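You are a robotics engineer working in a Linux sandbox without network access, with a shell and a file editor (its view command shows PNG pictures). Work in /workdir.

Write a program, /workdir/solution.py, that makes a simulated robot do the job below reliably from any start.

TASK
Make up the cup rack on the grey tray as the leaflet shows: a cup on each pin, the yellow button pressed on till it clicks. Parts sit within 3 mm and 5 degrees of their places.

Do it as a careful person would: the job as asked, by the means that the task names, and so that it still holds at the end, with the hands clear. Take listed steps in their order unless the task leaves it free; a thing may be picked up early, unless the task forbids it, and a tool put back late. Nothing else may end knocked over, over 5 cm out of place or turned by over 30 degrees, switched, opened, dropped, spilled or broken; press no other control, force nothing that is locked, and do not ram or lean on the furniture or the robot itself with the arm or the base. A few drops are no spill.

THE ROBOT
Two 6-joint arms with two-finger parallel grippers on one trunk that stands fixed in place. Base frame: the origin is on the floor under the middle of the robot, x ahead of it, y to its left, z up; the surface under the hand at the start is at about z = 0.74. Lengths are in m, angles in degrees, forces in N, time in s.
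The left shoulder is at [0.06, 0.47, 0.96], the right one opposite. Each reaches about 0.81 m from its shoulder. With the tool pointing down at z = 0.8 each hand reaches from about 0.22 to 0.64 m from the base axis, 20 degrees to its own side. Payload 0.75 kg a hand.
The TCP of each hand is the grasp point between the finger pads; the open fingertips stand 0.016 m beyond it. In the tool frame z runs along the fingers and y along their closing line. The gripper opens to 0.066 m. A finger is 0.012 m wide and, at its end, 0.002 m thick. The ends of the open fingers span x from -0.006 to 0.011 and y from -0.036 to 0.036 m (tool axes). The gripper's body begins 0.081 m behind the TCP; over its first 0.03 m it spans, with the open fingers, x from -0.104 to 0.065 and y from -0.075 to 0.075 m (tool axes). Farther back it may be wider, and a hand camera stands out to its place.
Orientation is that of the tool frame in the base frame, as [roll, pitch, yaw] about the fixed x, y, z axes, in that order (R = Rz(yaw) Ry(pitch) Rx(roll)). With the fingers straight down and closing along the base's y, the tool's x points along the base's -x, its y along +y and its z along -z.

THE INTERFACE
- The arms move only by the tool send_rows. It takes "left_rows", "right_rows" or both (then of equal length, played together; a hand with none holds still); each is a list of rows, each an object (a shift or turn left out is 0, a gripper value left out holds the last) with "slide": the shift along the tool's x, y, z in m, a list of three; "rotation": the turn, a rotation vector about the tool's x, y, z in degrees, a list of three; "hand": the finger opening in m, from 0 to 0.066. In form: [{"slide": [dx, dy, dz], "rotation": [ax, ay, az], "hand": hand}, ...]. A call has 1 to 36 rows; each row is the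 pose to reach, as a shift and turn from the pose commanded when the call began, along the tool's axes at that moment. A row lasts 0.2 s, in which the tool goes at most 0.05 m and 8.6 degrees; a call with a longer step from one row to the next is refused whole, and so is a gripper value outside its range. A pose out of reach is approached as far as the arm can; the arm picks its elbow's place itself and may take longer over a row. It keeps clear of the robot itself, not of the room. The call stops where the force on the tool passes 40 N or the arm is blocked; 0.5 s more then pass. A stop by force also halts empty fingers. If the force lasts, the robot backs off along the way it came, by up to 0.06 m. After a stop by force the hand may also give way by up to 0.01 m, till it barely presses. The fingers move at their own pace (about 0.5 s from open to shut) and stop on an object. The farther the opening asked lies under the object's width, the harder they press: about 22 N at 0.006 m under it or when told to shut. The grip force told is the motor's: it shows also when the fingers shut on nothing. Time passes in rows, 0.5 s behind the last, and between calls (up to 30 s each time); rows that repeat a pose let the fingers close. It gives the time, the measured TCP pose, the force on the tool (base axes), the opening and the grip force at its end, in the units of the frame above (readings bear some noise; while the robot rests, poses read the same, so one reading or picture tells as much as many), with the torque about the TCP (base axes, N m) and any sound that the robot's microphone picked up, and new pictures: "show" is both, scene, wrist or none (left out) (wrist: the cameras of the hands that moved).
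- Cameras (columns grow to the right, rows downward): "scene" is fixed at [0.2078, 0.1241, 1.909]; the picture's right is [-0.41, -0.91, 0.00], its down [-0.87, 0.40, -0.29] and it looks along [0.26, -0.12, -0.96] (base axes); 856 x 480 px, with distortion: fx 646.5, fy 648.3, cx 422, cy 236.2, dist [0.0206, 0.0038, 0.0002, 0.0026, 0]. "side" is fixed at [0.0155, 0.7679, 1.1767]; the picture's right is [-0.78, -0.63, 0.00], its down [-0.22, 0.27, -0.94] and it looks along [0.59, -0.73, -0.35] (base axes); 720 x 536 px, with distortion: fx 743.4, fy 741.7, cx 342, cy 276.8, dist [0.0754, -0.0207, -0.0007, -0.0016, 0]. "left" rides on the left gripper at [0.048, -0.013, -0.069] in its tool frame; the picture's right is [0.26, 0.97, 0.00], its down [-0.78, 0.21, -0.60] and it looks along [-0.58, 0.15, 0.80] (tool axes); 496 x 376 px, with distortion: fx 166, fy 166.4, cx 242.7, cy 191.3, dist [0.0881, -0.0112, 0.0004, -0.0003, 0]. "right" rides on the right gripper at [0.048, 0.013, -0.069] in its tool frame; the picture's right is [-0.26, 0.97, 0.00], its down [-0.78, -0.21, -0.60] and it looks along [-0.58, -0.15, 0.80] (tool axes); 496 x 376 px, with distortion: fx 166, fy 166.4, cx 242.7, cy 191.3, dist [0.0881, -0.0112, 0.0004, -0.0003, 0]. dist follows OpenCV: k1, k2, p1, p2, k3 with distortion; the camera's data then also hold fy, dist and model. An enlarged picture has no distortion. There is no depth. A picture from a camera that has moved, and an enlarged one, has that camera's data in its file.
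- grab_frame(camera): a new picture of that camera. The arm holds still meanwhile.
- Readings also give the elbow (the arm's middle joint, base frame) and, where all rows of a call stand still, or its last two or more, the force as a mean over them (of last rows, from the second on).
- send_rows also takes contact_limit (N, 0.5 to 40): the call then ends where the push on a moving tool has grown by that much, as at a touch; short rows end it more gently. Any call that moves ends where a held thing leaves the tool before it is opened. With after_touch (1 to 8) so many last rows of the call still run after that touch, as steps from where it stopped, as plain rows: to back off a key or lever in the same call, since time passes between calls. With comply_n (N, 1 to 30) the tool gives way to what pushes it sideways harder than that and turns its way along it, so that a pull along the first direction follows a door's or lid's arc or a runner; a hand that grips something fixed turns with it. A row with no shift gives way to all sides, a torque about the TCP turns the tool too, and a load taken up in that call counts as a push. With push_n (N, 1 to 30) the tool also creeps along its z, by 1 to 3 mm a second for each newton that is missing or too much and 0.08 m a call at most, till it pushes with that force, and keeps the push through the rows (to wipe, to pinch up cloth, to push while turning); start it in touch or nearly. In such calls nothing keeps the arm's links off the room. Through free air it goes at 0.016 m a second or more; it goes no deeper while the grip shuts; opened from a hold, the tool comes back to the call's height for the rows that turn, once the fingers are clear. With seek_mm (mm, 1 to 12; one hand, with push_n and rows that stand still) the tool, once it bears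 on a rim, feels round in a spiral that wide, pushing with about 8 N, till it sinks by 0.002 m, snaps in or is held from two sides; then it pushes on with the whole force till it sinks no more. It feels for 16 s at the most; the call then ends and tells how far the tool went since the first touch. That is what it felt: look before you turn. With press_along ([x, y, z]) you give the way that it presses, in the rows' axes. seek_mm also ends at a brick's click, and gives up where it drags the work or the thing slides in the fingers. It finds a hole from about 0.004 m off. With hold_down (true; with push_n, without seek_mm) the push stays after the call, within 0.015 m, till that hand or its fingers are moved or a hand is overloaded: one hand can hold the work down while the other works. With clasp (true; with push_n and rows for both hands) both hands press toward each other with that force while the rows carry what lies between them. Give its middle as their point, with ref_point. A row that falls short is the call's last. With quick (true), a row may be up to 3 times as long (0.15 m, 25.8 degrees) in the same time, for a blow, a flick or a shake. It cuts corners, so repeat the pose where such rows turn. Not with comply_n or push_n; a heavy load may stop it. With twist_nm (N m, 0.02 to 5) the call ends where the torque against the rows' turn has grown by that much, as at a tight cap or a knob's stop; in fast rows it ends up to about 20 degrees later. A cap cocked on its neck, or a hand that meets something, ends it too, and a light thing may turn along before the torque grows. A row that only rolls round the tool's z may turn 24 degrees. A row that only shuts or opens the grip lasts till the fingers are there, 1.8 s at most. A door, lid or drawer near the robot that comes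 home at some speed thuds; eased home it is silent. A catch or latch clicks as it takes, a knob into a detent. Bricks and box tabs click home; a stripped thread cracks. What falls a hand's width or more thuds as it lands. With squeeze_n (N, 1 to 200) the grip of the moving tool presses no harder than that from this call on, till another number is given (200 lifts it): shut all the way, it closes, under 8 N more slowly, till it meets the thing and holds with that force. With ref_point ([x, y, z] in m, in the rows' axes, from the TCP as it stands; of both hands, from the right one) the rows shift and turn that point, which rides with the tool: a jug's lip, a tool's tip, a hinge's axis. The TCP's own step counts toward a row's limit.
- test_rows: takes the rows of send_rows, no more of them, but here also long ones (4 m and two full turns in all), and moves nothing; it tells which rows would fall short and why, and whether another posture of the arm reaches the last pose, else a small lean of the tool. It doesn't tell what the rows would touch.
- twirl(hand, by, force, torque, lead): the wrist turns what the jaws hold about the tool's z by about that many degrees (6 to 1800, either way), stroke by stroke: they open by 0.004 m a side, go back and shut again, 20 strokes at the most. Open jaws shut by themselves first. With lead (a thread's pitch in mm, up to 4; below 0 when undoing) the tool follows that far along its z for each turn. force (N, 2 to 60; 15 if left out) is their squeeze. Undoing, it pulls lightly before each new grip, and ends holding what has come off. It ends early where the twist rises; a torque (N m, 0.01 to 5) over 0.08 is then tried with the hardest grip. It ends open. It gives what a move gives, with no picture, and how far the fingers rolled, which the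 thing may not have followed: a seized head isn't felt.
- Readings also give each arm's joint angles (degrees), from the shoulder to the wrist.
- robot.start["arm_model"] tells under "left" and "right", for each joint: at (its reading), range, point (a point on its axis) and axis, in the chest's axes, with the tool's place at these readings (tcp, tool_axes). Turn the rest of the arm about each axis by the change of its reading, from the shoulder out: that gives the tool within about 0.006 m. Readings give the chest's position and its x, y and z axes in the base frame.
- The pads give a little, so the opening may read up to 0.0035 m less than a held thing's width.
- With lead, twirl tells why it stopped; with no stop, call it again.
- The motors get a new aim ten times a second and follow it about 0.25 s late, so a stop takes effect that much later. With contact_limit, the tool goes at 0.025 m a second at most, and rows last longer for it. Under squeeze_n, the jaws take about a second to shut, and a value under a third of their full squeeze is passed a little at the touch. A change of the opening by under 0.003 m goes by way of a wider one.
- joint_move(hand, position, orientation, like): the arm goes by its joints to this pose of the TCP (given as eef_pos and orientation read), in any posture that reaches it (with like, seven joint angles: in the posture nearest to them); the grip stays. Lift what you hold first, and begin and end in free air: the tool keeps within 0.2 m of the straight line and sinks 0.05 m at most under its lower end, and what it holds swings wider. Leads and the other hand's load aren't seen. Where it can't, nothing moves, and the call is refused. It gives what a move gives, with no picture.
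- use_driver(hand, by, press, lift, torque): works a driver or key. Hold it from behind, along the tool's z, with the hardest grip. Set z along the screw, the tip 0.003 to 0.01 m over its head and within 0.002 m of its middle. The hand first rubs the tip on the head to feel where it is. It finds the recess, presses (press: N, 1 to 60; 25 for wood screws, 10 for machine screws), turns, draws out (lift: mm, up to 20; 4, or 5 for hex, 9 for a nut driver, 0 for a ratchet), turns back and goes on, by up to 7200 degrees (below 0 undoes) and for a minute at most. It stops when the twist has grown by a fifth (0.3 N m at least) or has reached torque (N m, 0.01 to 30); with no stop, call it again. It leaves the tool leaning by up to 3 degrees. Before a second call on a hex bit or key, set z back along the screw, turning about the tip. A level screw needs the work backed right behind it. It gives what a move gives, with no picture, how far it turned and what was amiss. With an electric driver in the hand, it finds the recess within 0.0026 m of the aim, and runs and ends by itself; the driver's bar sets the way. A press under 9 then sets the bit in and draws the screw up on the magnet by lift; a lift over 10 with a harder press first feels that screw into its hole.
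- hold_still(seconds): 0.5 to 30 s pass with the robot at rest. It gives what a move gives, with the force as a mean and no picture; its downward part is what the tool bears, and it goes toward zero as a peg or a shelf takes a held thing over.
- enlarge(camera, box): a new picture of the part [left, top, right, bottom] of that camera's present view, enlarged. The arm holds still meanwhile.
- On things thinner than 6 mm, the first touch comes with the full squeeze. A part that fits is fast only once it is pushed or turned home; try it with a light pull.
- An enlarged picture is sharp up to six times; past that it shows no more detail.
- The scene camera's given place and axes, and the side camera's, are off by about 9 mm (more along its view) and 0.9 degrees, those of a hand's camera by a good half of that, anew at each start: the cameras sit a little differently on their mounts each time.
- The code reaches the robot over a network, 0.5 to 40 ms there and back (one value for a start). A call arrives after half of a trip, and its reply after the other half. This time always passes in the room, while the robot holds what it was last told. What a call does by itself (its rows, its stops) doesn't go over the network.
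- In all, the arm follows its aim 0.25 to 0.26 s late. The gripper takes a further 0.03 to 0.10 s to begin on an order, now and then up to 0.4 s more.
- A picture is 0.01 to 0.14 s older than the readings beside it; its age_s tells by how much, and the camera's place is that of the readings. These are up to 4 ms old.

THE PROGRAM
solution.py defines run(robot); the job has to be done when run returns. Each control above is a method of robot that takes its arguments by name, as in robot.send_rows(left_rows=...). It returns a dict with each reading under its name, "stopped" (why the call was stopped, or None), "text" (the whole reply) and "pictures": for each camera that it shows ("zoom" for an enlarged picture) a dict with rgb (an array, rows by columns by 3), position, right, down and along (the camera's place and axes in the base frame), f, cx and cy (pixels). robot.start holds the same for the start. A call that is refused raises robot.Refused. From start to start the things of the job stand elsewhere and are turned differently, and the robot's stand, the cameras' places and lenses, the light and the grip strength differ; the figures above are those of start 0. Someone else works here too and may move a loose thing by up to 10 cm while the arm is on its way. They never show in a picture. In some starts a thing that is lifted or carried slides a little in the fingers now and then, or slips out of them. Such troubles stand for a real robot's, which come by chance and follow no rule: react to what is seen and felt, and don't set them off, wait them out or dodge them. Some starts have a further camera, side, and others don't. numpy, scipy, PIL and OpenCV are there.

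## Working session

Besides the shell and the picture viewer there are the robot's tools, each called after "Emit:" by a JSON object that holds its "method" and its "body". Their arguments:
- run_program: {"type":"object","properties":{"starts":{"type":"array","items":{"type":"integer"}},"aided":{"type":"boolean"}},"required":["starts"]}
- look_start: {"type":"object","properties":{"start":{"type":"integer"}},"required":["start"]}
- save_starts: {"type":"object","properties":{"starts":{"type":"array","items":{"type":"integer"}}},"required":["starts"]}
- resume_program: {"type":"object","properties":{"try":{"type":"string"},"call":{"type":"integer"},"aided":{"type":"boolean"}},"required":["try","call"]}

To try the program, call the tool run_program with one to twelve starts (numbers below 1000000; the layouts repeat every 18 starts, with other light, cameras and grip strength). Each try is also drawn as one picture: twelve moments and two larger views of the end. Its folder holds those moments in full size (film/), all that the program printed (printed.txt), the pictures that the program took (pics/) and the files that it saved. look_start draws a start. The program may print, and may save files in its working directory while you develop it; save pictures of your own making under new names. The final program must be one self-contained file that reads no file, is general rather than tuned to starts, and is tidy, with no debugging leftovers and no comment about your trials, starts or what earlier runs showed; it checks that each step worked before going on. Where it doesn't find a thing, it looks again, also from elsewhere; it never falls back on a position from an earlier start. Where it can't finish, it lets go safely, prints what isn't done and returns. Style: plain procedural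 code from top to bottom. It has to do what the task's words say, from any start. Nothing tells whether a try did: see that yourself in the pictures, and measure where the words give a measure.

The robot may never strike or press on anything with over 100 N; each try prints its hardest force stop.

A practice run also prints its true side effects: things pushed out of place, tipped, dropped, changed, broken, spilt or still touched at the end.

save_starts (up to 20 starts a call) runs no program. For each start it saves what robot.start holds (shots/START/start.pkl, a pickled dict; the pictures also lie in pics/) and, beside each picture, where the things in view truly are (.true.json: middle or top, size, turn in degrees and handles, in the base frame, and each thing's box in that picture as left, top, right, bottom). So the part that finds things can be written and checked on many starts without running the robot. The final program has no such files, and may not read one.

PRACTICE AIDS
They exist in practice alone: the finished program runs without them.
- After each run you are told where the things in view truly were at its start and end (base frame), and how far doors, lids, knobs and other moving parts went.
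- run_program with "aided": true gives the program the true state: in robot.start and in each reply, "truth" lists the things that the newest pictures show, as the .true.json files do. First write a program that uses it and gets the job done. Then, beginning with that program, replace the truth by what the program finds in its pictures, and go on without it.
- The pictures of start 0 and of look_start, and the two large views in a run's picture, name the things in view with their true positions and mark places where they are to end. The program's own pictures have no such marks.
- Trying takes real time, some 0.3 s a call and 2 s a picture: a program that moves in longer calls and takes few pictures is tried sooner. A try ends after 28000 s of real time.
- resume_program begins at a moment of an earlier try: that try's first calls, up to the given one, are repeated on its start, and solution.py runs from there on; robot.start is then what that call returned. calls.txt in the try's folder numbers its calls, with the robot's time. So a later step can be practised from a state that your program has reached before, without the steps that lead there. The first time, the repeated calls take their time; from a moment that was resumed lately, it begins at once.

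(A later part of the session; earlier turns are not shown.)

```bash
cd /workdir; wc -l src/*.py dev/*.py | tail -50; cat src/a_geometry.py src/b_shapes.py
```

```text
    19 dev/ab.py
    30 dev/ba.py
     6 dev/build.py
    20 dev/cups.py
    28 dev/dbg.py
    45 dev/explib.py
    85 dev/harness.py
    12 dev/mont.py
    11 dev/ov.py
    10 dev/plot.py
    24 dev/prof.py
    14 dev/pv.py
  1775 dev/solution_017.py
    15 dev/speed.py
     4 dev/sub.py
    10 dev/sv.py
    25 dev/t1.py
    14 dev/t10.py
    24 dev/t11.py
    20 dev/t12.py
    11 dev/t13.py
     9 dev/t14.py
    14 dev/t15.py
    22 dev/t16.py
    25 dev/t17.py
    15 dev/t18.py
    11 dev/t19.py
    21 dev/t2.py
    22 dev/t20.py
    35 dev/t21.py
    17 dev/t22.py
    17 dev/t23.py
    14 dev/t24.py
    32 dev/t3.py
    46 dev/t4.py
    22 dev/t5.py
    30 dev/t6.py
     9 dev/t7.py
    23 dev/t8.py
    14 dev/t9.py
    15 dev/trim.py
    13 dev/watch.py
    16 dev/x1.py
    33 dev/x2.py
    22 dev/x3.py
    33 dev/x4.py
    14 dev/x5.py
    16 dev/xlib.py
    38 dev/xs.py
  4556 total
"""Makes up the cup rack: bar into the tray, button onto its stud, five pins, five cups.

Every part is found by fitting the edges of its shape to the pictures. Lengths are in metres
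and angles in degrees, but the shapes of the parts are written down in millimetres.
"""
from collections import Counter
from operator import itemgetter

import cv2
import numpy as np
from scipy.linalg import block_diag
from scipy.spatial import ConvexHull
from scipy.spatial.transform import Rotation

MM = 0.001
TABLE = 0.74
UP = np.array([0.0, 0.0, 1.0])
HANDS = ("left", "right")
RANDOM = np.random.default_rng(0)


# ---------------------------------------------------------------- poses

def pose(place=(0, 0, 0), axes=np.eye(3)):
    """A 4 x 4 pose, or a stack of them."""
    out = np.zeros(np.broadcast_shapes(np.shape(place)[:-1], np.shape(axes)[:-2]) + (4, 4))
    out[..., :3, :3], out[..., :3, 3], out[..., 3, 3] = axes, place, 1
    return out


def turn(order, *angles):
    angles = np.stack(np.broadcast_arrays(*angles), -1)
    turns = Rotation.from_euler(order, angles.reshape(-1, len(order)), degrees=True)
    return turns.as_matrix().reshape(angles.shape[:-1] + (3, 3))


def inverse(frame):
    return np.linalg.inv(frame)


def carry(frame, points):
    """Points of a frame in the frame's parent; a stack of frames gives a stack of point sets."""
    place = frame[:3, 3] if frame.ndim == 2 else frame[..., None, :3, 3]
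    return np.asarray(points) @ frame[..., :3, :3].swapaxes(-1, -2) + place


def shifted(frame, shift):
    return pose(frame[..., :3, 3] + shift, frame[..., :3, :3])


def raised(frame, height):
    return shifted(frame, height * UP)


def twist(step):
    """The pose for a shift and a rotation vector in radians."""
    axes = Rotation.from_rotvec(step[..., 3:].reshape(-1, 3)).as_matrix()
    return pose(step[..., :3], axes.reshape(step.shape[:-1] + (3, 3)))


def untwist(frame):
    turns = Rotation.from_matrix(frame[..., :3, :3].reshape(-1, 3, 3)).as_rotvec()
    return np.concatenate([frame[..., :3, 3], turns.reshape(frame.shape[:-2] + (3,))], -1)


def length(vectors):
    return np.linalg.norm(vectors, axis=-1)


def unit(vectors):
    return vectors / (length(vectors)[..., None] + 1e-12)


def tilt(frame):
    return np.degrees(np.arccos(np.clip(frame[2, 2], -1, 1)))


def heading(vector):
    return np.degrees(np.arctan2(vector[1], vector[0]))


def wrapped(angle):
    return (angle + 180) % 360 - 180


# ---------------------------------------------------------------- shapes
# A shape has solids (convex, they hide things and are kept clear of) and edges. A row of the
# edges holds: point, direction, the normals of the two faces that meet there, the direction
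# of the brighter side (zero where that depends on the light), weight and sample spacing.

def solid(corners):
    corners = np.asarray(corners, float) * MM
    hull = ConvexHull(corners)
    middle = (corners.min(0) + corners.max(0)) / 2
    return {"planes": np.unique(hull.equations.round(6), axis=0), "corners": corners[hull.vertices],
            "middle": middle, "radius": length(corners - middle).max()}


def box(xs, ys, zs):
    return solid([(x, y, z) for x in xs for y in ys for z in zs])


def ring(count):
    angles = (np.arange(count) + 0.5) * 2 * np.pi / count
    return np.c_[np.cos(angles), np.sin(angles), np.zeros(count)]


def drum(*profile):
    return solid(np.vstack([radius * ring(16) + z * UP for radius, z in profile]))


def edge_rows(points, *columns):
    count = len(points)
    return np.hstack([points] + [np.broadcast_to(column, (count, np.shape(column)[-1])) for column in columns])


def line(start, end, face, other=None, bright=(0, 0, 0), weight=1.0, spacing=3.0):
    start, end = np.array(start, float), np.array(end, float)
    count = max(2, round(length(end - start) / spacing))
    points = start + (np.arange(count)[:, None] + 0.5) / count * (end - start)
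    return edge_rows(points * MM, unit(end - start), face, face if other is None else other, bright,
                     [weight], [length(end - start) / count * MM])


def circle(middle, radius, face=(0, 1), other=(0, 1), bright=(0, 0), weight=1.0, count=32):
    """A level circle; the faces and the brighter side are given as (outward, upward)."""
    out = ring(count)
    return edge_rows((np.array(middle) + radius * out) * MM, np.cross(UP, out),
                     *[unit(a * out + b * UP) for a, b in (face, other, bright)],
                     [weight], [2 * np.pi * radius / count * MM])


def block_edges(half_x, half_y, height, contrast, foot_weight):
    rows = []
    for normal, along, reach, half in (((1, 0, 0), (0, 1, 0), half_x, half_y), ((0, 1, 0), (1, 0, 0), half_y, half_x)):
        for sign in (1, -1):
            out, run = sign * np.array(normal), half * np.array(along)
            top = out * reach + height * UP
            rows.append(line(top - run, top + run, UP, out, bright=-out if contrast > 0 else (0, 0, 0)))
            rows.append(line(out * reach - run, out * reach + run, out, bright=-contrast * (out - UP),
                             weight=foot_weight))
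    for x in (1, -1):
        for y in (1, -1):
            rows.append(line((x * half_x, y * half_y, 0), (x * half_x, y * half_y, height), (x, 0, 0), (0, y, 0),
                             weight=0.5))
    return rows


def shape(solids, edges, flanks=()):
    """Flanks are the (radius, z, radius, z) of round faces, whose outlines depend on the view."""
    edges = np.vstack(list(edges) + [np.zeros((0, 17))])
    return {"solids": solids, "edges": edges[edges[:, 15] > 0], "flanks": flanks}


def tray_shape():
    solids = [box((-65, 65), (-185, 185), (0, 15.6))]
    edges = block_edges(64.5, 184.5, 15.5, 1, 0)
    edges = [rows * np.r_[np.ones(15), 0.5, 1] for rows in edges]
    label = [(-60, -80, 16.3), (-44, -80, 16.3), (-44, 20, 16.3), (-60, 20, 16.3)]
    for start, end in zip(label, label[1:] + label[:1]):
        edges.append(line(start, end, UP, bright=np.cross(UP, unit(np.subtract(end, start))), spacing=2))
    for y in (1, -1):
        solids.append(box((-26, 26), (y * 100, y * 176), (16, 20)))
        solids.append(solid([(x, y * b, z) for x in (-26, 26)
                             for b, z in ((176, 16), (176, 42), (174, 42), (171, 38), (171, 16))]))
        edges.append(line((-26, y * 176, 42), (26, y * 176, 42), UP, (0, y, 0), spacing=2))
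        for x in (1, -1):
            solids.append(solid([(x * a, y * b, z) for b in (100, 171)
                                 for a, z in ((26, 16), (26, 42), (24, 42), (21, 38), (21, 16))]))
            edges.append(line((x * 26, y * 100, 42), (x * 26, y * 171, 42), UP, (x, 0, 0), spacing=2))
            edges.append(line((x * 21, y * 100, 38), (x * 21, y * 171, 38), (-x, 0, 0), bright=UP, weight=0.5))
            for b in (100, 176):
                edges.append(line((x * 26, y * b, 17), (x * 26, y * b, 41), (x, 0, 0), (0, y * np.sign(b - 150), 0),
                                  spacing=2))
            edges.append(circle((x * 52.5, y * 172.5, 16.8), 1.7, bright=(1, 0), weight=2, count=8))
    edges.append(circle((*STUD, 18), 9, weight=0.5))
    return shape(solids, edges)


def bar_shape():
    holes = [circle((0, y, 18), 6.4, bright=(1, 0)) for y in HOLES]
    return shape([box((-20, 20), (-170, 170), (0, 18))], block_edges(20, 170, 18, -1, 0.15) + holes)


def block_shape():
    return shape([box((-52, 52), (-82, 82), (0, 30))], block_edges(52, 82, 30, 1, 0.6))


def pin_shape():
    solids = [drum((6, 0), (6, 54)), drum((12.5, 17), (12.5, 23), (11.5, 24)), drum((15, 54), (15, 58)),
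              drum((8, 58), (8, 131), (7, 139), (4.8, 143))]
    edges = [circle((0, 0, 131), 8, (1, 0), (1, 0), (0, -1), weight=2),
             circle((0, 0, 143), 4.8, (0, 1), (1, 0.55), count=16),
             circle((0, 0, 58), 15, (0, 1), (1, 0), count=48), circle((0, 0, 54), 15, (1, 0), (0, -1), count=48),
             circle((0, 0, 17), 12.5, (1, 0), (0, -1), count=40)]
    flanks = [(8, 60, 8, 130), (8, 131, 7, 139), (7, 139, 4.8, 143), (6, 26, 6, 46), (12.5, 17, 12.5, 23),
              (15, 54, 15, 58)]
    return shape(solids, edges, flanks)


def cup_shape():
    bands = [(20.5, 68.5, 19.9, 87.5), (21.2, 50, 20.8, 61), (21.9, 32.5, 21.6, 43), (23.1, 4, 22.8, 25)]
    edges = [circle((0, 0, 88), 19.7, (0, 1), (1, 0), count=48), circle((0, 0, 87.2), 9.9, bright=(1, 0), count=24),
             circle((0, 0, 0.4), 20.8, (1, -0.2), (1, -0.2), count=48)]
    return shape([drum((19.8, 88), (22.5, 4), (20.8, 0))], edges, bands)


def button_shape():
    edges = [circle((0, 0, 0), 13, (1, 0), (1, 0), count=40), circle((0, 0, 15.7), 11.6, count=40),
             circle((0, 0, 14), 13, (-1, 0.5), (-1, 0.5), count=40)]
    return shape([drum((13, 0), (13, 14), (11.5, 16))], edges, [(13, 1, 13, 14)])


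def leaflet_shape():
    corners = np.array([(0, -210, 1), (0, 210, 1), (142, 210, 262), (142, -210, 262)])
    face = np.array([-0.87, 0, 0.5])
    edges = [line(start, end, face, bright=np.cross(unit(end - start), face), weight=0.3 if start[0] + end[0] > 200 else 1,
                  spacing=8) for start, end in zip(corners, np.roll(corners, -1, 0))]
    return shape([solid([*corners, (170, -210, 0), (170, 210, 0)])], edges)


def finger_shape(side):
    """One finger in the tool's axes, with the plane of its pad at y = 0."""
    def section(back, front, inner, outer, z):
        return [(x, side * y, z) for x in (back, front) for y in (inner, outer)]
    knuckle = section(-22.4, 23.2, 6.2, 27.7, -50)
    edges = [line((8.3, side * 2.8, 16), (17.8, side * 18.8, -26), (1, 0, 0), bright=(0, side, 0), spacing=1),
             line((-1.5, side * 0.9, 16), (-15, side * 4.3, -26), (0, -side, 0), bright=(-1, 0, 0), spacing=1),
             line((-1.5, side * 0.9, 16), (8.3, side * 0.9, 16), (0, -side, 0), bright=UP, spacing=0.5)]
    return shape([solid(section(-1.5, 8.3, 0.9, 2.8, 16) + knuckle), solid(knuckle + section(-22, 22, 8, 30, -80))],
                 edges)


def palm_shape(side):
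    return shape([box((-21, 21), (-78, 78), (-110, -79)), box((-32, 32), (-78, 78), (-112, -102)),
                  box((-42, 22), (-25, 25), (-215, -110)), box((-125, -40), (-30, 30), (-152, -103)),
                  box((20, 68), (-13 * side - 13, -13 * side + 13), (-101, -75))], [])


HOLES = (-140, -70, 0, 70, 140)
STUD = (-46.2, 105)
SOCKETS = ((30, -60), (30, 0), (30, 60), (-30, -30), (-30, 30))
SHAPES = {"tray": tray_shape(), "bar": bar_shape(), "block": block_shape(), "pin": pin_shape(),
          "cup": cup_shape(), "button": button_shape(), "finger+": finger_shape(1), "finger-": finger_shape(-1),
          "left": palm_shape(1), "right": palm_shape(-1), "leaflet": leaflet_shape(),
          "forearm": shape([box((-21, 21), (-52, 30), (-105, 18)), box((-20, 20), (-24, 24), (-260, -105))], []),
          "full rack": shape([box((-22, 22), (-162, 162), (38, 167))], []),
          "stand": shape([box((-300, 180), (-620, 620), (0, 100))], [])}
```

```bash
cd /workdir; cat src/c_fit.py src/d_arms.py
```

```text
# ---------------------------------------------------------------- fitting shapes to pictures
# BODIES holds everything that has a pose: parts, hands, fingers and cameras. A body's pose
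# is given in the frame of its parent, or in the room's if it has none.

BODIES = {}


def add_body(name, kind, frame, parent=None):
    BODIES[name] = {"kind": kind, "pose": frame, "parent": parent}


def lineage(name):
    return [] if name is None else [name] + lineage(BODIES[name]["parent"])


def where(name):
    body = BODIES[name]
    return body["pose"] if body["parent"] is None else where(body["parent"]) @ body["pose"]


def attach(name, parent, frame=None):
    """Lets a body ride on another, from the pose in the room that it has or is given."""
    frame = where(name) if frame is None else frame
    BODIES[name].update(parent=parent, pose=frame if parent is None else inverse(where(parent)) @ frame)


def with_riders(name):
    return [other for other in BODIES if name in lineage(other)]


def named(kind):
    return [name for name, body in BODIES.items() if body["kind"] == kind]


def camera_pose(picture):
    left, _, right = np.linalg.svd(np.c_[picture["right"], picture["down"], picture["along"]])
    return pose(picture["position"], left @ right)


def make_view(picture, camera):
    """A picture made ready for fitting; camera names the body that took it."""
    image = cv2.GaussianBlur(picture["rgb"].astype(np.float32), (0, 0), 0.7)
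    image *= 110 / max(np.percentile(image, 80), 25)
    return {"image": image, "camera": camera, "size": np.array(image.shape[1::-1]),
            "f": np.array([picture["f"], picture.get("fy", picture["f"])]),
            "centre": np.array([picture["cx"], picture["cy"]]), "dist": picture.get("dist", np.zeros(5))}


def project(view, points):
    """Pixels of points given in the camera's frame; far outside for those that it cannot see."""
    flat = points[..., :2] / np.maximum(points[..., 2:], 1e-4)
    x, y = flat[..., 0], flat[..., 1]
    r2 = np.minimum(x * x + y * y, 4.0)
    k1, k2, p1, p2, k3 = view["dist"]
    bent = flat * (1 + r2 * (k1 + r2 * (k2 + r2 * k3)))[..., None]
    bent += np.stack([2 * p1 * x * y + p2 * (r2 + 2 * x * x), p1 * (r2 + 2 * y * y) + 2 * p2 * x * y], -1) \
        * (r2 < 4.0)[..., None]
    return np.clip(bent * view["f"] + view["centre"], -9999, 9999)


def in_picture(view, pixels, border=3):
    return ((pixels > border) & (pixels < view["size"] - 1 - border)).all(-1)


def colours(image, pixels):
    flat = pixels.reshape(-1, 2).astype(np.float32)
    flat = np.vstack([flat, np.zeros((-len(flat) % 512, 2), np.float32)]).reshape(-1, 512, 2)
    found = cv2.remap(image, flat, None, cv2.INTER_LINEAR, borderMode=cv2.BORDER_REPLICATE)
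    return found.reshape(-1, *image.shape[2:])[:pixels.size // 2].reshape(pixels.shape[:-1] + image.shape[2:])


def edges_seen_from(kind, eye):
    """The edges of a shape that face an eye, outlines included, in the shape's frame."""
    form = SHAPES[kind]
    rows = [form["edges"]]
    reach = max(length(eye[:2]), 1e-6)
    for r0, z0, r1, z1 in form["flanks"]:
        slope = (r0 - r1) / (z1 - z0)
        cosine = (r0 * MM - slope * (eye[2] - z0 * MM)) / reach
        if abs(cosine) < 0.95:
            for sign in (1, -1):
                angle = np.arctan2(eye[1], eye[0]) + sign * np.arccos(cosine)
                out = np.array([np.cos(angle), np.sin(angle), 0])
                rows.append(line(r0 * out + z0 * UP, r1 * out + z1 * UP, unit(eye), spacing=2))
    rows = np.vstack(rows)
    toward = unit(eye - rows[:, :3])
    return rows[np.maximum((toward * rows[:, 6:9]).sum(1), (toward * rows[:, 9:12]).sum(1)) > 0.08]


def hidden(camera, points, owner):
    """Which points of the room lie behind some body, or within a hair of the outline of another."""
    out = np.zeros(len(points), bool)
    eye = where(camera)[:3, 3]
    for name, body in BODIES.items():
        if body["kind"] not in SHAPES or name == BODIES[camera]["parent"]:
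            continue
        into = inverse(where(name))
        start = carry(into, eye)
        rays = carry(into, points) - start
        span = length(rays)
        grow = -0.4 * MM if name == owner else 1.5 * MM if name[:4] in ("left", "righ") else 0.3 * MM
        short = 1 - (0 if name == owner else 2.5 * MM) / span
        for part in SHAPES[body["kind"]]["solids"]:
            along = np.clip(rays @ (part["middle"] - start) / span ** 2, 0, 1)
            near = np.flatnonzero(~out & (length(start + along[:, None] * rays - part["middle"])
                                          < part["radius"] + 2 * MM))
            if len(near) == 0:
                continue
            planes = part["planes"]
            rate = rays[near] @ planes[:, :3].T
            rate[rate == 0] = 1e-12
            cross = (grow - planes[:, 3] - planes[:, :3] @ start) / rate
            enter = np.where(rate < 0, cross, 0).max(1)
            leave = np.where(rate > 0, cross, 1).min(1)
            out[near] = enter < np.minimum(leave, short[near])
    return out


def samples(view, name):
    """The edge rows of a body that a view should show, thinned to one in about three pixels."""
    frame, camera = where(name), where(view["camera"])
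    rows = edges_seen_from(BODIES[name]["kind"], carry(inverse(frame), camera[:3, 3]))
    into = inverse(camera) @ frame
    pixels = project(view, carry(into, rows[:, :3]))
    apart = length(project(view, carry(into, rows[:, :3] + rows[:, 3:6] * rows[:, 16:])) - pixels)
    stride = np.clip(np.floor(3 / (apart + 1e-6)), 1, 4)
    rows[:, 15] *= np.minimum(apart * stride / 3, 1.5)
    rows = rows[in_picture(view, pixels) & (np.arange(len(rows)) % stride == 0)]
    return rows[~hidden(view["camera"], carry(frame, rows[:, :3]), name)]


def in_image(view, into, rows):
    """Camera points, pixels, unit normals and the side that should be brighter, for edge rows."""
    points = carry(into, rows[:, :3])
    pixels = project(view, points)
    along = unit(project(view, points + 2e-4 * rows[:, 3:6] @ into[:3, :3].T) - pixels)
    normals = np.c_[-along[:, 1], along[:, 0]]
    brighter = project(view, points + 2e-4 * rows[:, 12:15] @ into[:3, :3].T) - pixels
    return points, pixels, normals, np.sign((brighter * normals).sum(1))


def find_edges(view, pixels, normals, signs, reach):
    """How far along each normal the likeliest edge lies, and how clear it is (0 to 1)."""
    count = int(np.ceil(reach * 1.5)) + 2
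    steps = np.arange(-count, count + 1)
    along = np.c_[normals[:, 1], -normals[:, 0]]
    grid = pixels[:, None] + steps[:, None] * normals[:, None]
    profile = sum(colours(view["image"], grid + side * along[:, None]) for side in (-1, 0, 1)) / 3
    slope = (profile[:, 2:] - profile[:, :-2]) / 2
    strength = length(slope) / np.sqrt(3) * np.sqrt(60 / (profile[:, 1:-1].mean(2) + 10))
    inner = strength[:, 1:-1]
    peak = (inner >= strength[:, :-2]) & (inner > strength[:, 2:])
    peak &= slope[:, 1:-1].sum(2) * signs[:, None] >= 0
    clear = np.clip(inner - 0.7, 0, None)
    clear = peak * clear / (clear + 2.5)
    best = (clear * np.exp(-0.5 * (steps[2:-2] / reach) ** 2)).argmax(1)
    index = np.arange(len(best))
    before, at, after = (strength[index, best + k] for k in range(3))
    offset = steps[2:-2][best] + np.clip(0.5 * (before - after) / np.minimum(before - 2 * at + after, -1e-6), -1, 1)
    return offset, clear[index, best] * in_picture(view, pixels + offset[:, None] * normals, 2)


def slack(shift, angle):
    """How far a pose may be off, as a covariance: mm and degrees, one figure or one for each axis."""
    return np.diag((np.r_[np.broadcast_to(shift, 3) * MM, np.radians(np.broadcast_to(angle, 3))] + 1e-6) ** 2)


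def slack_about(name, frame, spread):
    """A body's slack, where it is known for shifts and turns in another frame of the room."""
    local = inverse(frame) @ where(name)
    back = local[:3, :3].T
    change = np.block([[back, back @ np.cross(np.eye(3), local[:3, 3]).T], [np.zeros((3, 3)), back]])
    return change @ spread @ change.T


def edge_terms(view, name, rows, target, normals, free):
    """The pixel errors of a body's edges and how they change with the poses of the free bodies."""
    camera = where(view["camera"])
    room = carry(where(name), rows[:, :3])
    points = carry(inverse(camera), room)
    pull = normals * view["f"] / points[:, 2:]
    pull = np.c_[pull, -(pull * points[:, :2]).sum(1) / points[:, 2]] @ camera[:3, :3].T
    jacobian = np.zeros((len(rows), 6 * len(free)))
    for k, body in enumerate(free):
        sign = (body in lineage(name)) - (body in lineage(view["camera"]))
        if sign:
            frame = where(body)
            jacobian[:, 6 * k:6 * k + 6] = sign * np.c_[pull @ frame[:3, :3],
                                                        np.cross(room - frame[:3, 3], pull) @ frame[:3, :3]]
    return ((project(view, points) - target) * normals).sum(1), jacobian


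def fit(views, names, free, reaches=(4, 3, 2, 1.5, 1.5), anchors=None):
    """Moves the free bodies, within their slack, till the edges of the named ones match the views.

    Gives for each named body the weight of its edges that should show and the share that was found,
    and the slack that remains for the first free body.
    """
    anchors = {name: (anchors or {}).get(name, BODIES[name]["pose"]) for name in free}
    hessian = stiffness = np.linalg.inv(block_diag(*free.values())) if free else np.eye(6)
    for number, reach in enumerate(reaches):
        if number % 3 == 0:
            sets = [(view, name, samples(view, name)) for view in views for name in names]
            sets = [entry for entry in sets if len(entry[2])]
        found = []
        for view, name, rows in sets:
            _, pixels, normals, signs = in_image(view, inverse(where(view["camera"])) @ where(name), rows)
            offset, clear = find_edges(view, pixels, normals, signs, reach)
            found.append((view, name, rows, pixels + offset[:, None] * normals, normals, clear))
        for _ in range(2 if free else 0):
            hessian = stiffness.copy()
            gradient = stiffness @ np.concatenate([untwist(inverse(anchors[n]) @ BODIES[n]["pose"]) for n in free])
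            for view, name, rows, target, normals, clear in found:
                error, jacobian = edge_terms(view, name, rows, target, normals, free)
                weight = 0.5 * rows[:, 15] * clear / (1 + (error / (0.6 * reach)) ** 2) ** 2 / max(0.5 * reach, 1)
                hessian += jacobian.T @ (jacobian * weight[:, None])
                gradient += jacobian.T @ (weight * error)
            for name, step in zip(free, np.linalg.solve(hessian, -gradient).reshape(-1, 6)):
                BODIES[name]["pose"] = BODIES[name]["pose"] @ twist(step)
    totals = {name: np.zeros(2) for name in names}
    for view, name, rows, target, normals, clear in found:
        error = edge_terms(view, name, rows, target, normals, {})[0]
        totals[name] += rows[:, 15].sum(), rows[:, 15] @ (np.minimum(2 * clear, 1) * np.exp(-(error / 1.3) ** 2))
    matches = {name: (shown, matched / max(shown, 1e-6)) for name, (shown, matched) in totals.items()}
    return matches, np.linalg.inv(hessian)[:6, :6]


def overall(matches):
    shown, share = np.reshape(list(matches.values()), (-1, 2)).T
    return np.sqrt(shown) @ share / (np.sqrt(shown).sum() + 0.2)


def edge_maps(view, blur):
    """For each of twelve directions, how near a clear edge lies that brightens that way."""
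    if ("maps", blur) not in view:
        image = view["image"]
        across, down = (cv2.Sobel(image, -1, *order, scale=1 / 8) for order in ((1, 0), (0, 1)))
        size = np.sqrt((across ** 2 + down ** 2).mean(2) * 60 / (image.mean(2) + 10))
        angle = np.arctan2(down.sum(2), across.sum(2))
        clear = np.clip(size - 0.9, 0, None)
        clear = clear / (clear + 2.5) * (size / (cv2.dilate(size, np.ones((3, 3))) + 1e-6)) ** 2
        disc = cv2.getStructuringElement(cv2.MORPH_ELLIPSE, (2 * blur - 1, 2 * blur - 1))
        maps = np.array([cv2.GaussianBlur(cv2.dilate(clear * np.clip(np.cos(angle - k * np.pi / 6), 0, 1) ** 8, disc),
                                          (0, 0), 0.5 * blur) for k in range(12)], np.float32)
        view["maps", blur] = np.concatenate([maps, np.maximum(maps, np.roll(maps, 6, 0))])
    return view["maps", blur]


def edge_scores(view, pixels, normals, signs, weights, blur):
    """The mean edge match of each set of pixels; the last axis but one runs along a set."""
    normals = normals * np.where(signs < 0, -1, 1)[..., None]
    layer = np.round(np.arctan2(normals[..., 1], normals[..., 0]) * 6 / np.pi).astype(int) % 12 + 12 * (signs == 0)
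    spots = np.clip(np.round(pixels).astype(int), 0, view["size"] - 1)
    match = edge_maps(view, blur)[layer, spots[..., 1], spots[..., 0]] * in_picture(view, pixels, 1)
    return (match * weights).sum(-1) / weights.sum(-1)


def search(view, names, body, spread, count, tries):
    """The likeliest distinct poses of a body that may be off by the given slack."""
    camera, frame = inverse(where(view["camera"])), where(body)
    sets = [(name, samples(view, name)) for name in names]
    seen = [in_image(view, camera @ where(name), rows) + (rows[:, 15],) for name, rows in sets if len(rows)]
    if not seen:
        return []
    columns = [np.concatenate(column) for column in zip(*seen)]
    points, first, normals, signs, weights = (column[::len(column) // 200 + 1] for column in columns)
    root = np.linalg.cholesky(spread).T

    def rate(steps, blur):
        moves = twist(steps @ root)
        moves = camera @ frame @ (inverse(moves) if body in lineage(view["camera"]) else moves) @ inverse(camera @ frame)
        pixels = project(view, carry(moves.astype(np.float32), points.astype(np.float32)))
        return edge_scores(view, pixels, normals, signs, weights, blur) - 0.002 * (steps ** 2).sum(1), pixels

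    shift = np.median(length(rate(RANDOM.normal(size=(30, 6)), 2)[1] - first))
    blur = 2 if shift < 7 else 4
    steps = RANDOM.normal(size=(tries, 6)) * RANDOM.choice((0.6, 1, 1.5), (tries, 1))
    scores, pixels = map(np.concatenate, zip(*[rate(part, blur) for part in np.array_split(steps, tries // 1000 + 1)]))
    seeds = []
    for _ in range(3 * count):
        top = scores.argmax()
        step = steps[top]
        scores[length(pixels[:, ::8] - pixels[top, ::8]).mean(1) < 1.5 * blur] = -1
        for size, sharp in ((0.4, blur), (0.2, 2), (0.1, 2)):
            near = step + np.vstack([np.zeros(6), size * RANDOM.normal(size=(120, 6))])
            rating, spots = rate(near, sharp)
            step = near[rating.argmax()]
        seeds.append((rating.max(), step, spots[rating.argmax()]))
    best = []
    for _, step, spots in sorted(seeds, key=lambda seed: -seed[0]):
        if all(length(spots - other).mean() > 2 for _, other in best):
            best.append((BODIES[body]["pose"] @ twist(step @ root), spots))
    return [frame for frame, _ in best[:count]]


def locate(views, names, free, enough=0.7, count=2, tries=2000, stray=None):
    """Like fit, but where that matches poorly, the first free body and a stray one are sought farther off."""
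    anchors = {name: BODIES[name]["pose"] for name in free}
    first = next(iter(free))
    strays = [name for name in names if stray in free and stray in lineage(name)]

    def put(poses):
        for name, frame in poses.items():
            BODIES[name]["pose"] = frame

    def attempt(poses):
        put(poses)
        matches, left = fit(views, names, free, anchors=anchors)
        steps = {name: untwist(inverse(anchors[name]) @ BODIES[name]["pose"]) for name in (first, stray) if name in free}
        cost = sum(0.002 * step @ np.linalg.solve(free[name], step) for name, step in steps.items())
        return {"rating": overall(matches) - cost, "matches": matches, "left": left,
                "poses": {name: BODIES[name]["pose"] for name in free}}

    def seek(body, shown, poses):
        put(poses)
        return [attempt({**poses, body: seed}) for seed in search(views[0], shown, body, free[body], count, tries)]

    results = [attempt(anchors)]
    if results[0]["rating"] < enough:
        results += seek(first, names, anchors)
    if strays and overall({name: max(results, key=itemgetter("rating"))["matches"][name] for name in strays}) < 0.7:
        results.sort(key=lambda result: -overall({n: m for n, m in result["matches"].items() if n not in strays}))
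        results += seek(stray, strays, {**results[0]["poses"], stray: anchors[stray]})
    best = max(results, key=itemgetter("rating"))
    put(best["poses"])
    return best["matches"], best["left"]


# ---------------------------------------------------------------- the arms
# A hand is not quite where it is read. For each arm a Kalman filter learns, from the hand's own
# pictures, 24 numbers: the room's shift, six joint offsets, the hand's shift, and a local rest.
# The joints also trail their aims, by a learnt amount that depends on the way that they last moved.

SHOULDER = {"left": np.array([0.06, 0.47, 0.96]), "right": np.array([0.06, -0.47, 0.96])}
UPPER_ARM, FOREARM, HAND_LENGTH, CRANK = 0.30594, 0.3, 0.1997, 11.31
LOWEST = np.array([-150, -75, 23, -150, 12, -165])
HIGHEST = np.array([150, 67.5, 165, 150, 121, 165])
MIRROR = np.array([-1, 1, 1, -1, 1, -1])
LAG = np.array([0, 0.55, 0, 0, 0.22, 0])
PLAY = np.array([0.22, 0.75, 0.33, 0.15, 0.22, 0.3])
GIVE = np.array([1.3, 0.23, 0.3, 1.6, 1.8, 3.0])
MIDDLE = pose((0.5, 0, TABLE))
LOCAL = slack(1.5, 0.35)
OPEN = 0.066
READING = {}
SOUNDS = []
ARMS = {}


def arm_chain(hand, joints):
    """The elbow, the wrist and the tool's pose for joint angles."""
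    swing, lift, bend, *wrist_angles = np.moveaxis(joints, -1, 0)
    elbow = SHOULDER[hand] + UPPER_ARM * turn("ZY", swing, lift + CRANK)[..., 2]
    forearm = turn("ZY", swing, lift + bend)
    wrist = elbow + FOREARM * forearm[..., 2]
    axes = forearm @ turn("ZYZ", *wrist_angles)
    return elbow, wrist, pose(wrist + HAND_LENGTH * axes[..., 2], axes)


def arm_joints(hand, frame):
    """The joint angles for a tool's pose; beyond reach the elbow comes out straight."""
    wrist = frame[..., :3, 3] - HAND_LENGTH * frame[..., :3, 2] - SHOULDER[hand]
    swing = np.degrees(np.arctan2(wrist[..., 1], wrist[..., 0]))
    bend = np.arccos(np.clip((length(wrist) ** 2 - UPPER_ARM ** 2 - FOREARM ** 2) / (2 * UPPER_ARM * FOREARM), -1, 1))
    upper = np.degrees(np.arctan2(length(wrist[..., :2]), wrist[..., 2])
                       - np.arctan2(FOREARM * np.sin(bend), UPPER_ARM + FOREARM * np.cos(bend)))
    rest = turn("ZY", swing, upper + np.degrees(bend)).swapaxes(-1, -2) @ frame[..., :3, :3]
    wrist_angles = np.degrees([np.arctan2(rest[..., 1, 2], rest[..., 0, 2]), np.arccos(np.clip(rest[..., 2, 2], -1, 1)),
                               np.arctan2(rest[..., 2, 1], -rest[..., 2, 0])])
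    return np.stack([swing, upper - CRANK, np.degrees(bend) + CRANK, *wrist_angles], -1)


def error_parts(errors):
    return (MIDDLE @ twist(errors[..., :6]) @ inverse(MIDDLE), errors[..., 6:12],
            twist(errors[..., 12:18] + errors[..., 18:]))


def true_pose(hand, joints, errors=None):
    room, offsets, mount = error_parts(ARMS[hand]["errors"] if errors is None else errors)
    return room @ arm_chain(hand, joints + offsets)[2] @ mount


def joints_for(hand, frame):
    """What the joints have to read for the hand to be truly at a pose."""
    room, offsets, mount = error_parts(ARMS[hand]["errors"])
    return arm_joints(hand, inverse(room) @ frame @ inverse(mount)) - offsets


def leeway(hand, joints):
    """How many degrees the joints are from the nearest limit, or from a stretched elbow."""
    room = np.minimum(joints - LOWEST, HIGHEST - joints).min(-1)
    return np.minimum(room, joints[..., 2] + ARMS[hand]["errors"][8] - LOWEST[2])


def sensitivity(hand, joints):
    """How the hand's pose changes with each of the 24 errors."""
    moved = true_pose(hand, joints, ARMS[hand]["errors"] + 1e-4 * np.eye(24))
    return untwist(inverse(true_pose(hand, joints)) @ moved).T / 1e-4


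def hand_slack(hand, doubt):
    rates = sensitivity(hand, ARMS[hand]["joints"])
    return rates @ doubt @ rates.T


def learn(hand, seen, left):
    """Takes in that the hand was seen at a pose, with that slack left."""
    arm = ARMS[hand]
    before = hand_slack(hand, arm["doubt"])
    gain = arm["doubt"] @ sensitivity(hand, arm["joints"]).T @ np.linalg.inv(before)
    for _ in range(3):
        arm["errors"] = arm["errors"] + gain @ untwist(inverse(true_pose(hand, arm["joints"])) @ seen)
    arm["doubt"] = arm["doubt"] - gain @ (before - left) @ gain.T
    BODIES[hand]["pose"] = true_pose(hand, arm["joints"])


def loosen(hand, share):
    """Forgets a share of the local error, as the arm moves on or its load changes."""
    arm = ARMS[hand]
    keep = np.r_[np.ones(18), np.full(6, 1 - share)]
    arm["errors"] = arm["errors"] * keep
    arm["doubt"] = arm["doubt"] * np.outer(keep, keep) + block_diag(np.zeros((18, 18)), (1 - (1 - share) ** 2) * LOCAL)


def read_pose(hand):
    return pose(READING[hand + "_eef_pos"], turn("xyz", *READING[hand + "_orientation"]))


def read_joints(hand):
    """The joint angles. They follow more finely from the tool's pose, unless the elbow is nearly straight."""
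    coarse = np.delete(READING[hand + "_joint angles"], 2) * (MIRROR if hand == "left" else 1)
    return coarse if coarse[2] < 21 else arm_joints(hand, read_pose(hand))


def take(reply):
    """Notes the readings of a reply."""
    READING.update(reply)
    SOUNDS.extend(word for word in str(reply.get("heard")).replace(",", " ").split() if word in ("snap", "click", "pop"))
    for hand, arm in ARMS.items():
        joints = read_joints(hand)
        loosen(hand, 1 - np.exp(-np.abs(joints - arm["joints"]).max() / 25))
        arm["joints"] = joints
        BODIES[hand]["pose"] = true_pose(hand, joints)
        for finger, side in (("+", 1), ("-", -1)):
            BODIES[hand + finger]["pose"] = pose((0, side * READING[hand + "_grip_width"] / 2, 0))
    return reply


def set_up_arms(robot):
    READING.update(robot.start)
    for hand in HANDS:
        frame = read_pose(hand)
        ARMS[hand] = {"joints": arm_joints(hand, frame), "aim": frame, "errors": np.zeros(24), "holds": None, "bears": 0,
                      "lag": LAG, "way": np.zeros(6), "aim known": False, "camera found": False,
                      "doubt": block_diag(slack((12, 12, 3), (0.3, 0.3, 0.8)), np.diag([1, 4, 6, 9, 9, 9]),
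                                          slack(1.5, 0.6), LOCAL)}
        add_body(hand, hand, frame)
        add_body(hand + " camera", None, inverse(frame) @ camera_pose(robot.start["pictures"][hand]), hand)
        for finger in "+-":
            add_body(hand + finger, "finger" + finger, pose(), hand)
        rates = sensitivity(hand, np.array([0, 30, 70, 0, 60, 0]))[:3] * (np.arange(24) // 6 == 1)
        doubt = ARMS[hand]["doubt"]
        doubt -= doubt @ rates.T @ np.linalg.solve(rates @ doubt @ rates.T + (9 * MM) ** 2 * np.eye(3), rates @ doubt)
        ARMS[hand]["first doubt"] = doubt
    take(robot.start)


def sag(hand, joints):
    """How far the joints give way under the weight that the hand is to bear; below zero it presses down."""
    heights = arm_chain(hand, joints + 0.01 * np.eye(7, 6))[2][:, 2, 3]
    return GIVE * ARMS[hand]["bears"] * (heights[6] - heights[:6]) / np.radians(0.01)


def aim_for(hand, joints, way):
    """What the joints have to aim at to come to rest at some angles, each moving its own way."""
    give = sag(hand, joints)
    return joints - ARMS[hand]["lag"] + way * (PLAY + 0.33 * np.abs(give)) - 1.1 * give


def standing_aim(hand):
    """The aim that keeps the arm where it is."""
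    ARMS[hand]["way"] = np.eye(6)[1]
    return arm_chain(hand, aim_for(hand, ARMS[hand]["joints"], ARMS[hand]["way"]))[2]


def renew_aim(robot, hand):
    """Rows count from the arm's last aim, which can't be read; so where it isn't known, it is given outright."""
    ARMS[hand]["lag"] = LAG
    aim = standing_aim(hand)
    angles = Rotation.from_matrix(aim[:3, :3]).as_euler("xyz", degrees=True)
    try:
        reply = take(robot.joint_move(hand=hand, position=aim[:3, 3].tolist(), orientation=angles.tolist(),
                                      like=READING[hand + "_joint angles"]))
    except robot.Refused:
        return
    ARMS[hand].update({"aim": aim, "aim known": not reply["stopped"]})


def send(robot, hand, aims, width=None, **options):
    """Plays the aims as rows; tells whether they all ran."""
    arm = ARMS[hand]
    for first in range(0, len(aims), 36):
        part = aims[first:first + 36]
        rows = [{"slide": step[:3].tolist(), "rotation": np.degrees(step[3:]).tolist()}
                for step in untwist(inverse(arm["aim"]) @ part)]
        if width is not None:
            rows = [dict(row, hand=float(np.clip(width, 0, OPEN))) for row in rows]
        reply = take(robot.send_rows(**{hand + "_rows": rows}, **options))
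        arm["aim"] = part[-1]
        if reply["stopped"] or "out of reach" in reply["text"]:
            arm.update({"aim": standing_aim(hand), "aim known": False})
            return False
    return True


def follow(robot, hand, path, pace=0.04, width=None, free=True, **options):
    """Goes through a list of joint angles; `free` says that the hand ends in free air.

    A shoulder stalls if it is to lift a heavy load fast, so it is given only a small angle a row then.
    """
    arm = ARMS[hand]
    climb, pace = (0.5, min(pace, 0.025)) if arm["bears"] > 1 else (2.5, pace)
    here, way, aims = arm["joints"], arm["way"], [arm_joints(hand, arm["aim"])]
    for joints in path:
        way_before, way = way, np.where(np.abs(joints - here) > 0.04, np.sign(joints - here), way)
        for stop, stride in [(here, 0.03)] * bool((way != way_before)[1:3].any()) + [(joints, pace)]:
            goal = aim_for(hand, stop, way)
            ends = arm_chain(hand, np.linspace(aims[-1], goal, 21))[2]
            sizes = untwist(inverse(ends[:-1]) @ ends[1:])
            count = 20 * max(length(sizes[:, :3]).max() / stride, length(sizes[:, 3:]).max() / min(0.13, 4 * stride))
            count = max(count, (aims[-1][1] - goal[1]) / climb)
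            aims += list(np.linspace(aims[-1], goal, int(count) + 2)[1:])
        here = joints
    if pace > 0.02:
        rows = len(aims) - 1 - min(len(aims) - 1, 2) * np.array([0.68, 0.44, 0.26, 0.13, 0.05, 0])
        aims[max(len(aims) - 2, 1):] = np.transpose([np.interp(rows, range(len(aims)), a) for a in np.transpose(aims)])
    before = arm["joints"]
    if not send(robot, hand, arm_chain(hand, np.array(aims[1:] + [goal]))[2], width, **options):
        return False
    arm["way"] = way
    short = arm["joints"] - here
    if arm["bears"] > 3 and short[1] > 0.9:
        arm["way"] = np.r_[way[0], 0, way[2:]]
        send(robot, hand, arm_chain(hand, np.linspace(goal, aim_for(hand, arm["joints"], arm["way"]), 5)[1:])[2])
        return False
    if free:
        arm["lag"] = arm["lag"] + np.where(np.abs(arm["joints"] - before) > 0.3, 0.7, 0.5) * short
    return True


def straight(hand, start, goal, spacing):
    """Joint angles along the straight line between two poses of the hand."""
    step = untwist(inverse(start) @ goal)
    count = int(max(length(step[:3]) / spacing, length(step[3:]) / 0.07)) + 1
    return joints_for(hand, start @ twist(np.linspace(0, 1, count + 1)[1:, None] * step))


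def glide(robot, hand, goal, pace=0.015, **options):
    return follow(robot, hand, straight(hand, where(hand), goal, max(0.8 * pace, 0.008)), pace, **options)


def set_grip(robot, hand, width, **options):
    send(robot, hand, np.array([ARMS[hand]["aim"]] * 2), width, **options)
    return READING[hand + "_grip_width"]


def tool_axes(azimuth, lean, roll=0):
    """The fingers point down, leaning toward the azimuth, with the camera underneath."""
    return turn("ZXY", azimuth, roll, 180 - np.asarray(lean))


def bearing(hand, place):
    return heading(np.asarray(place) - SHOULDER[hand])
```

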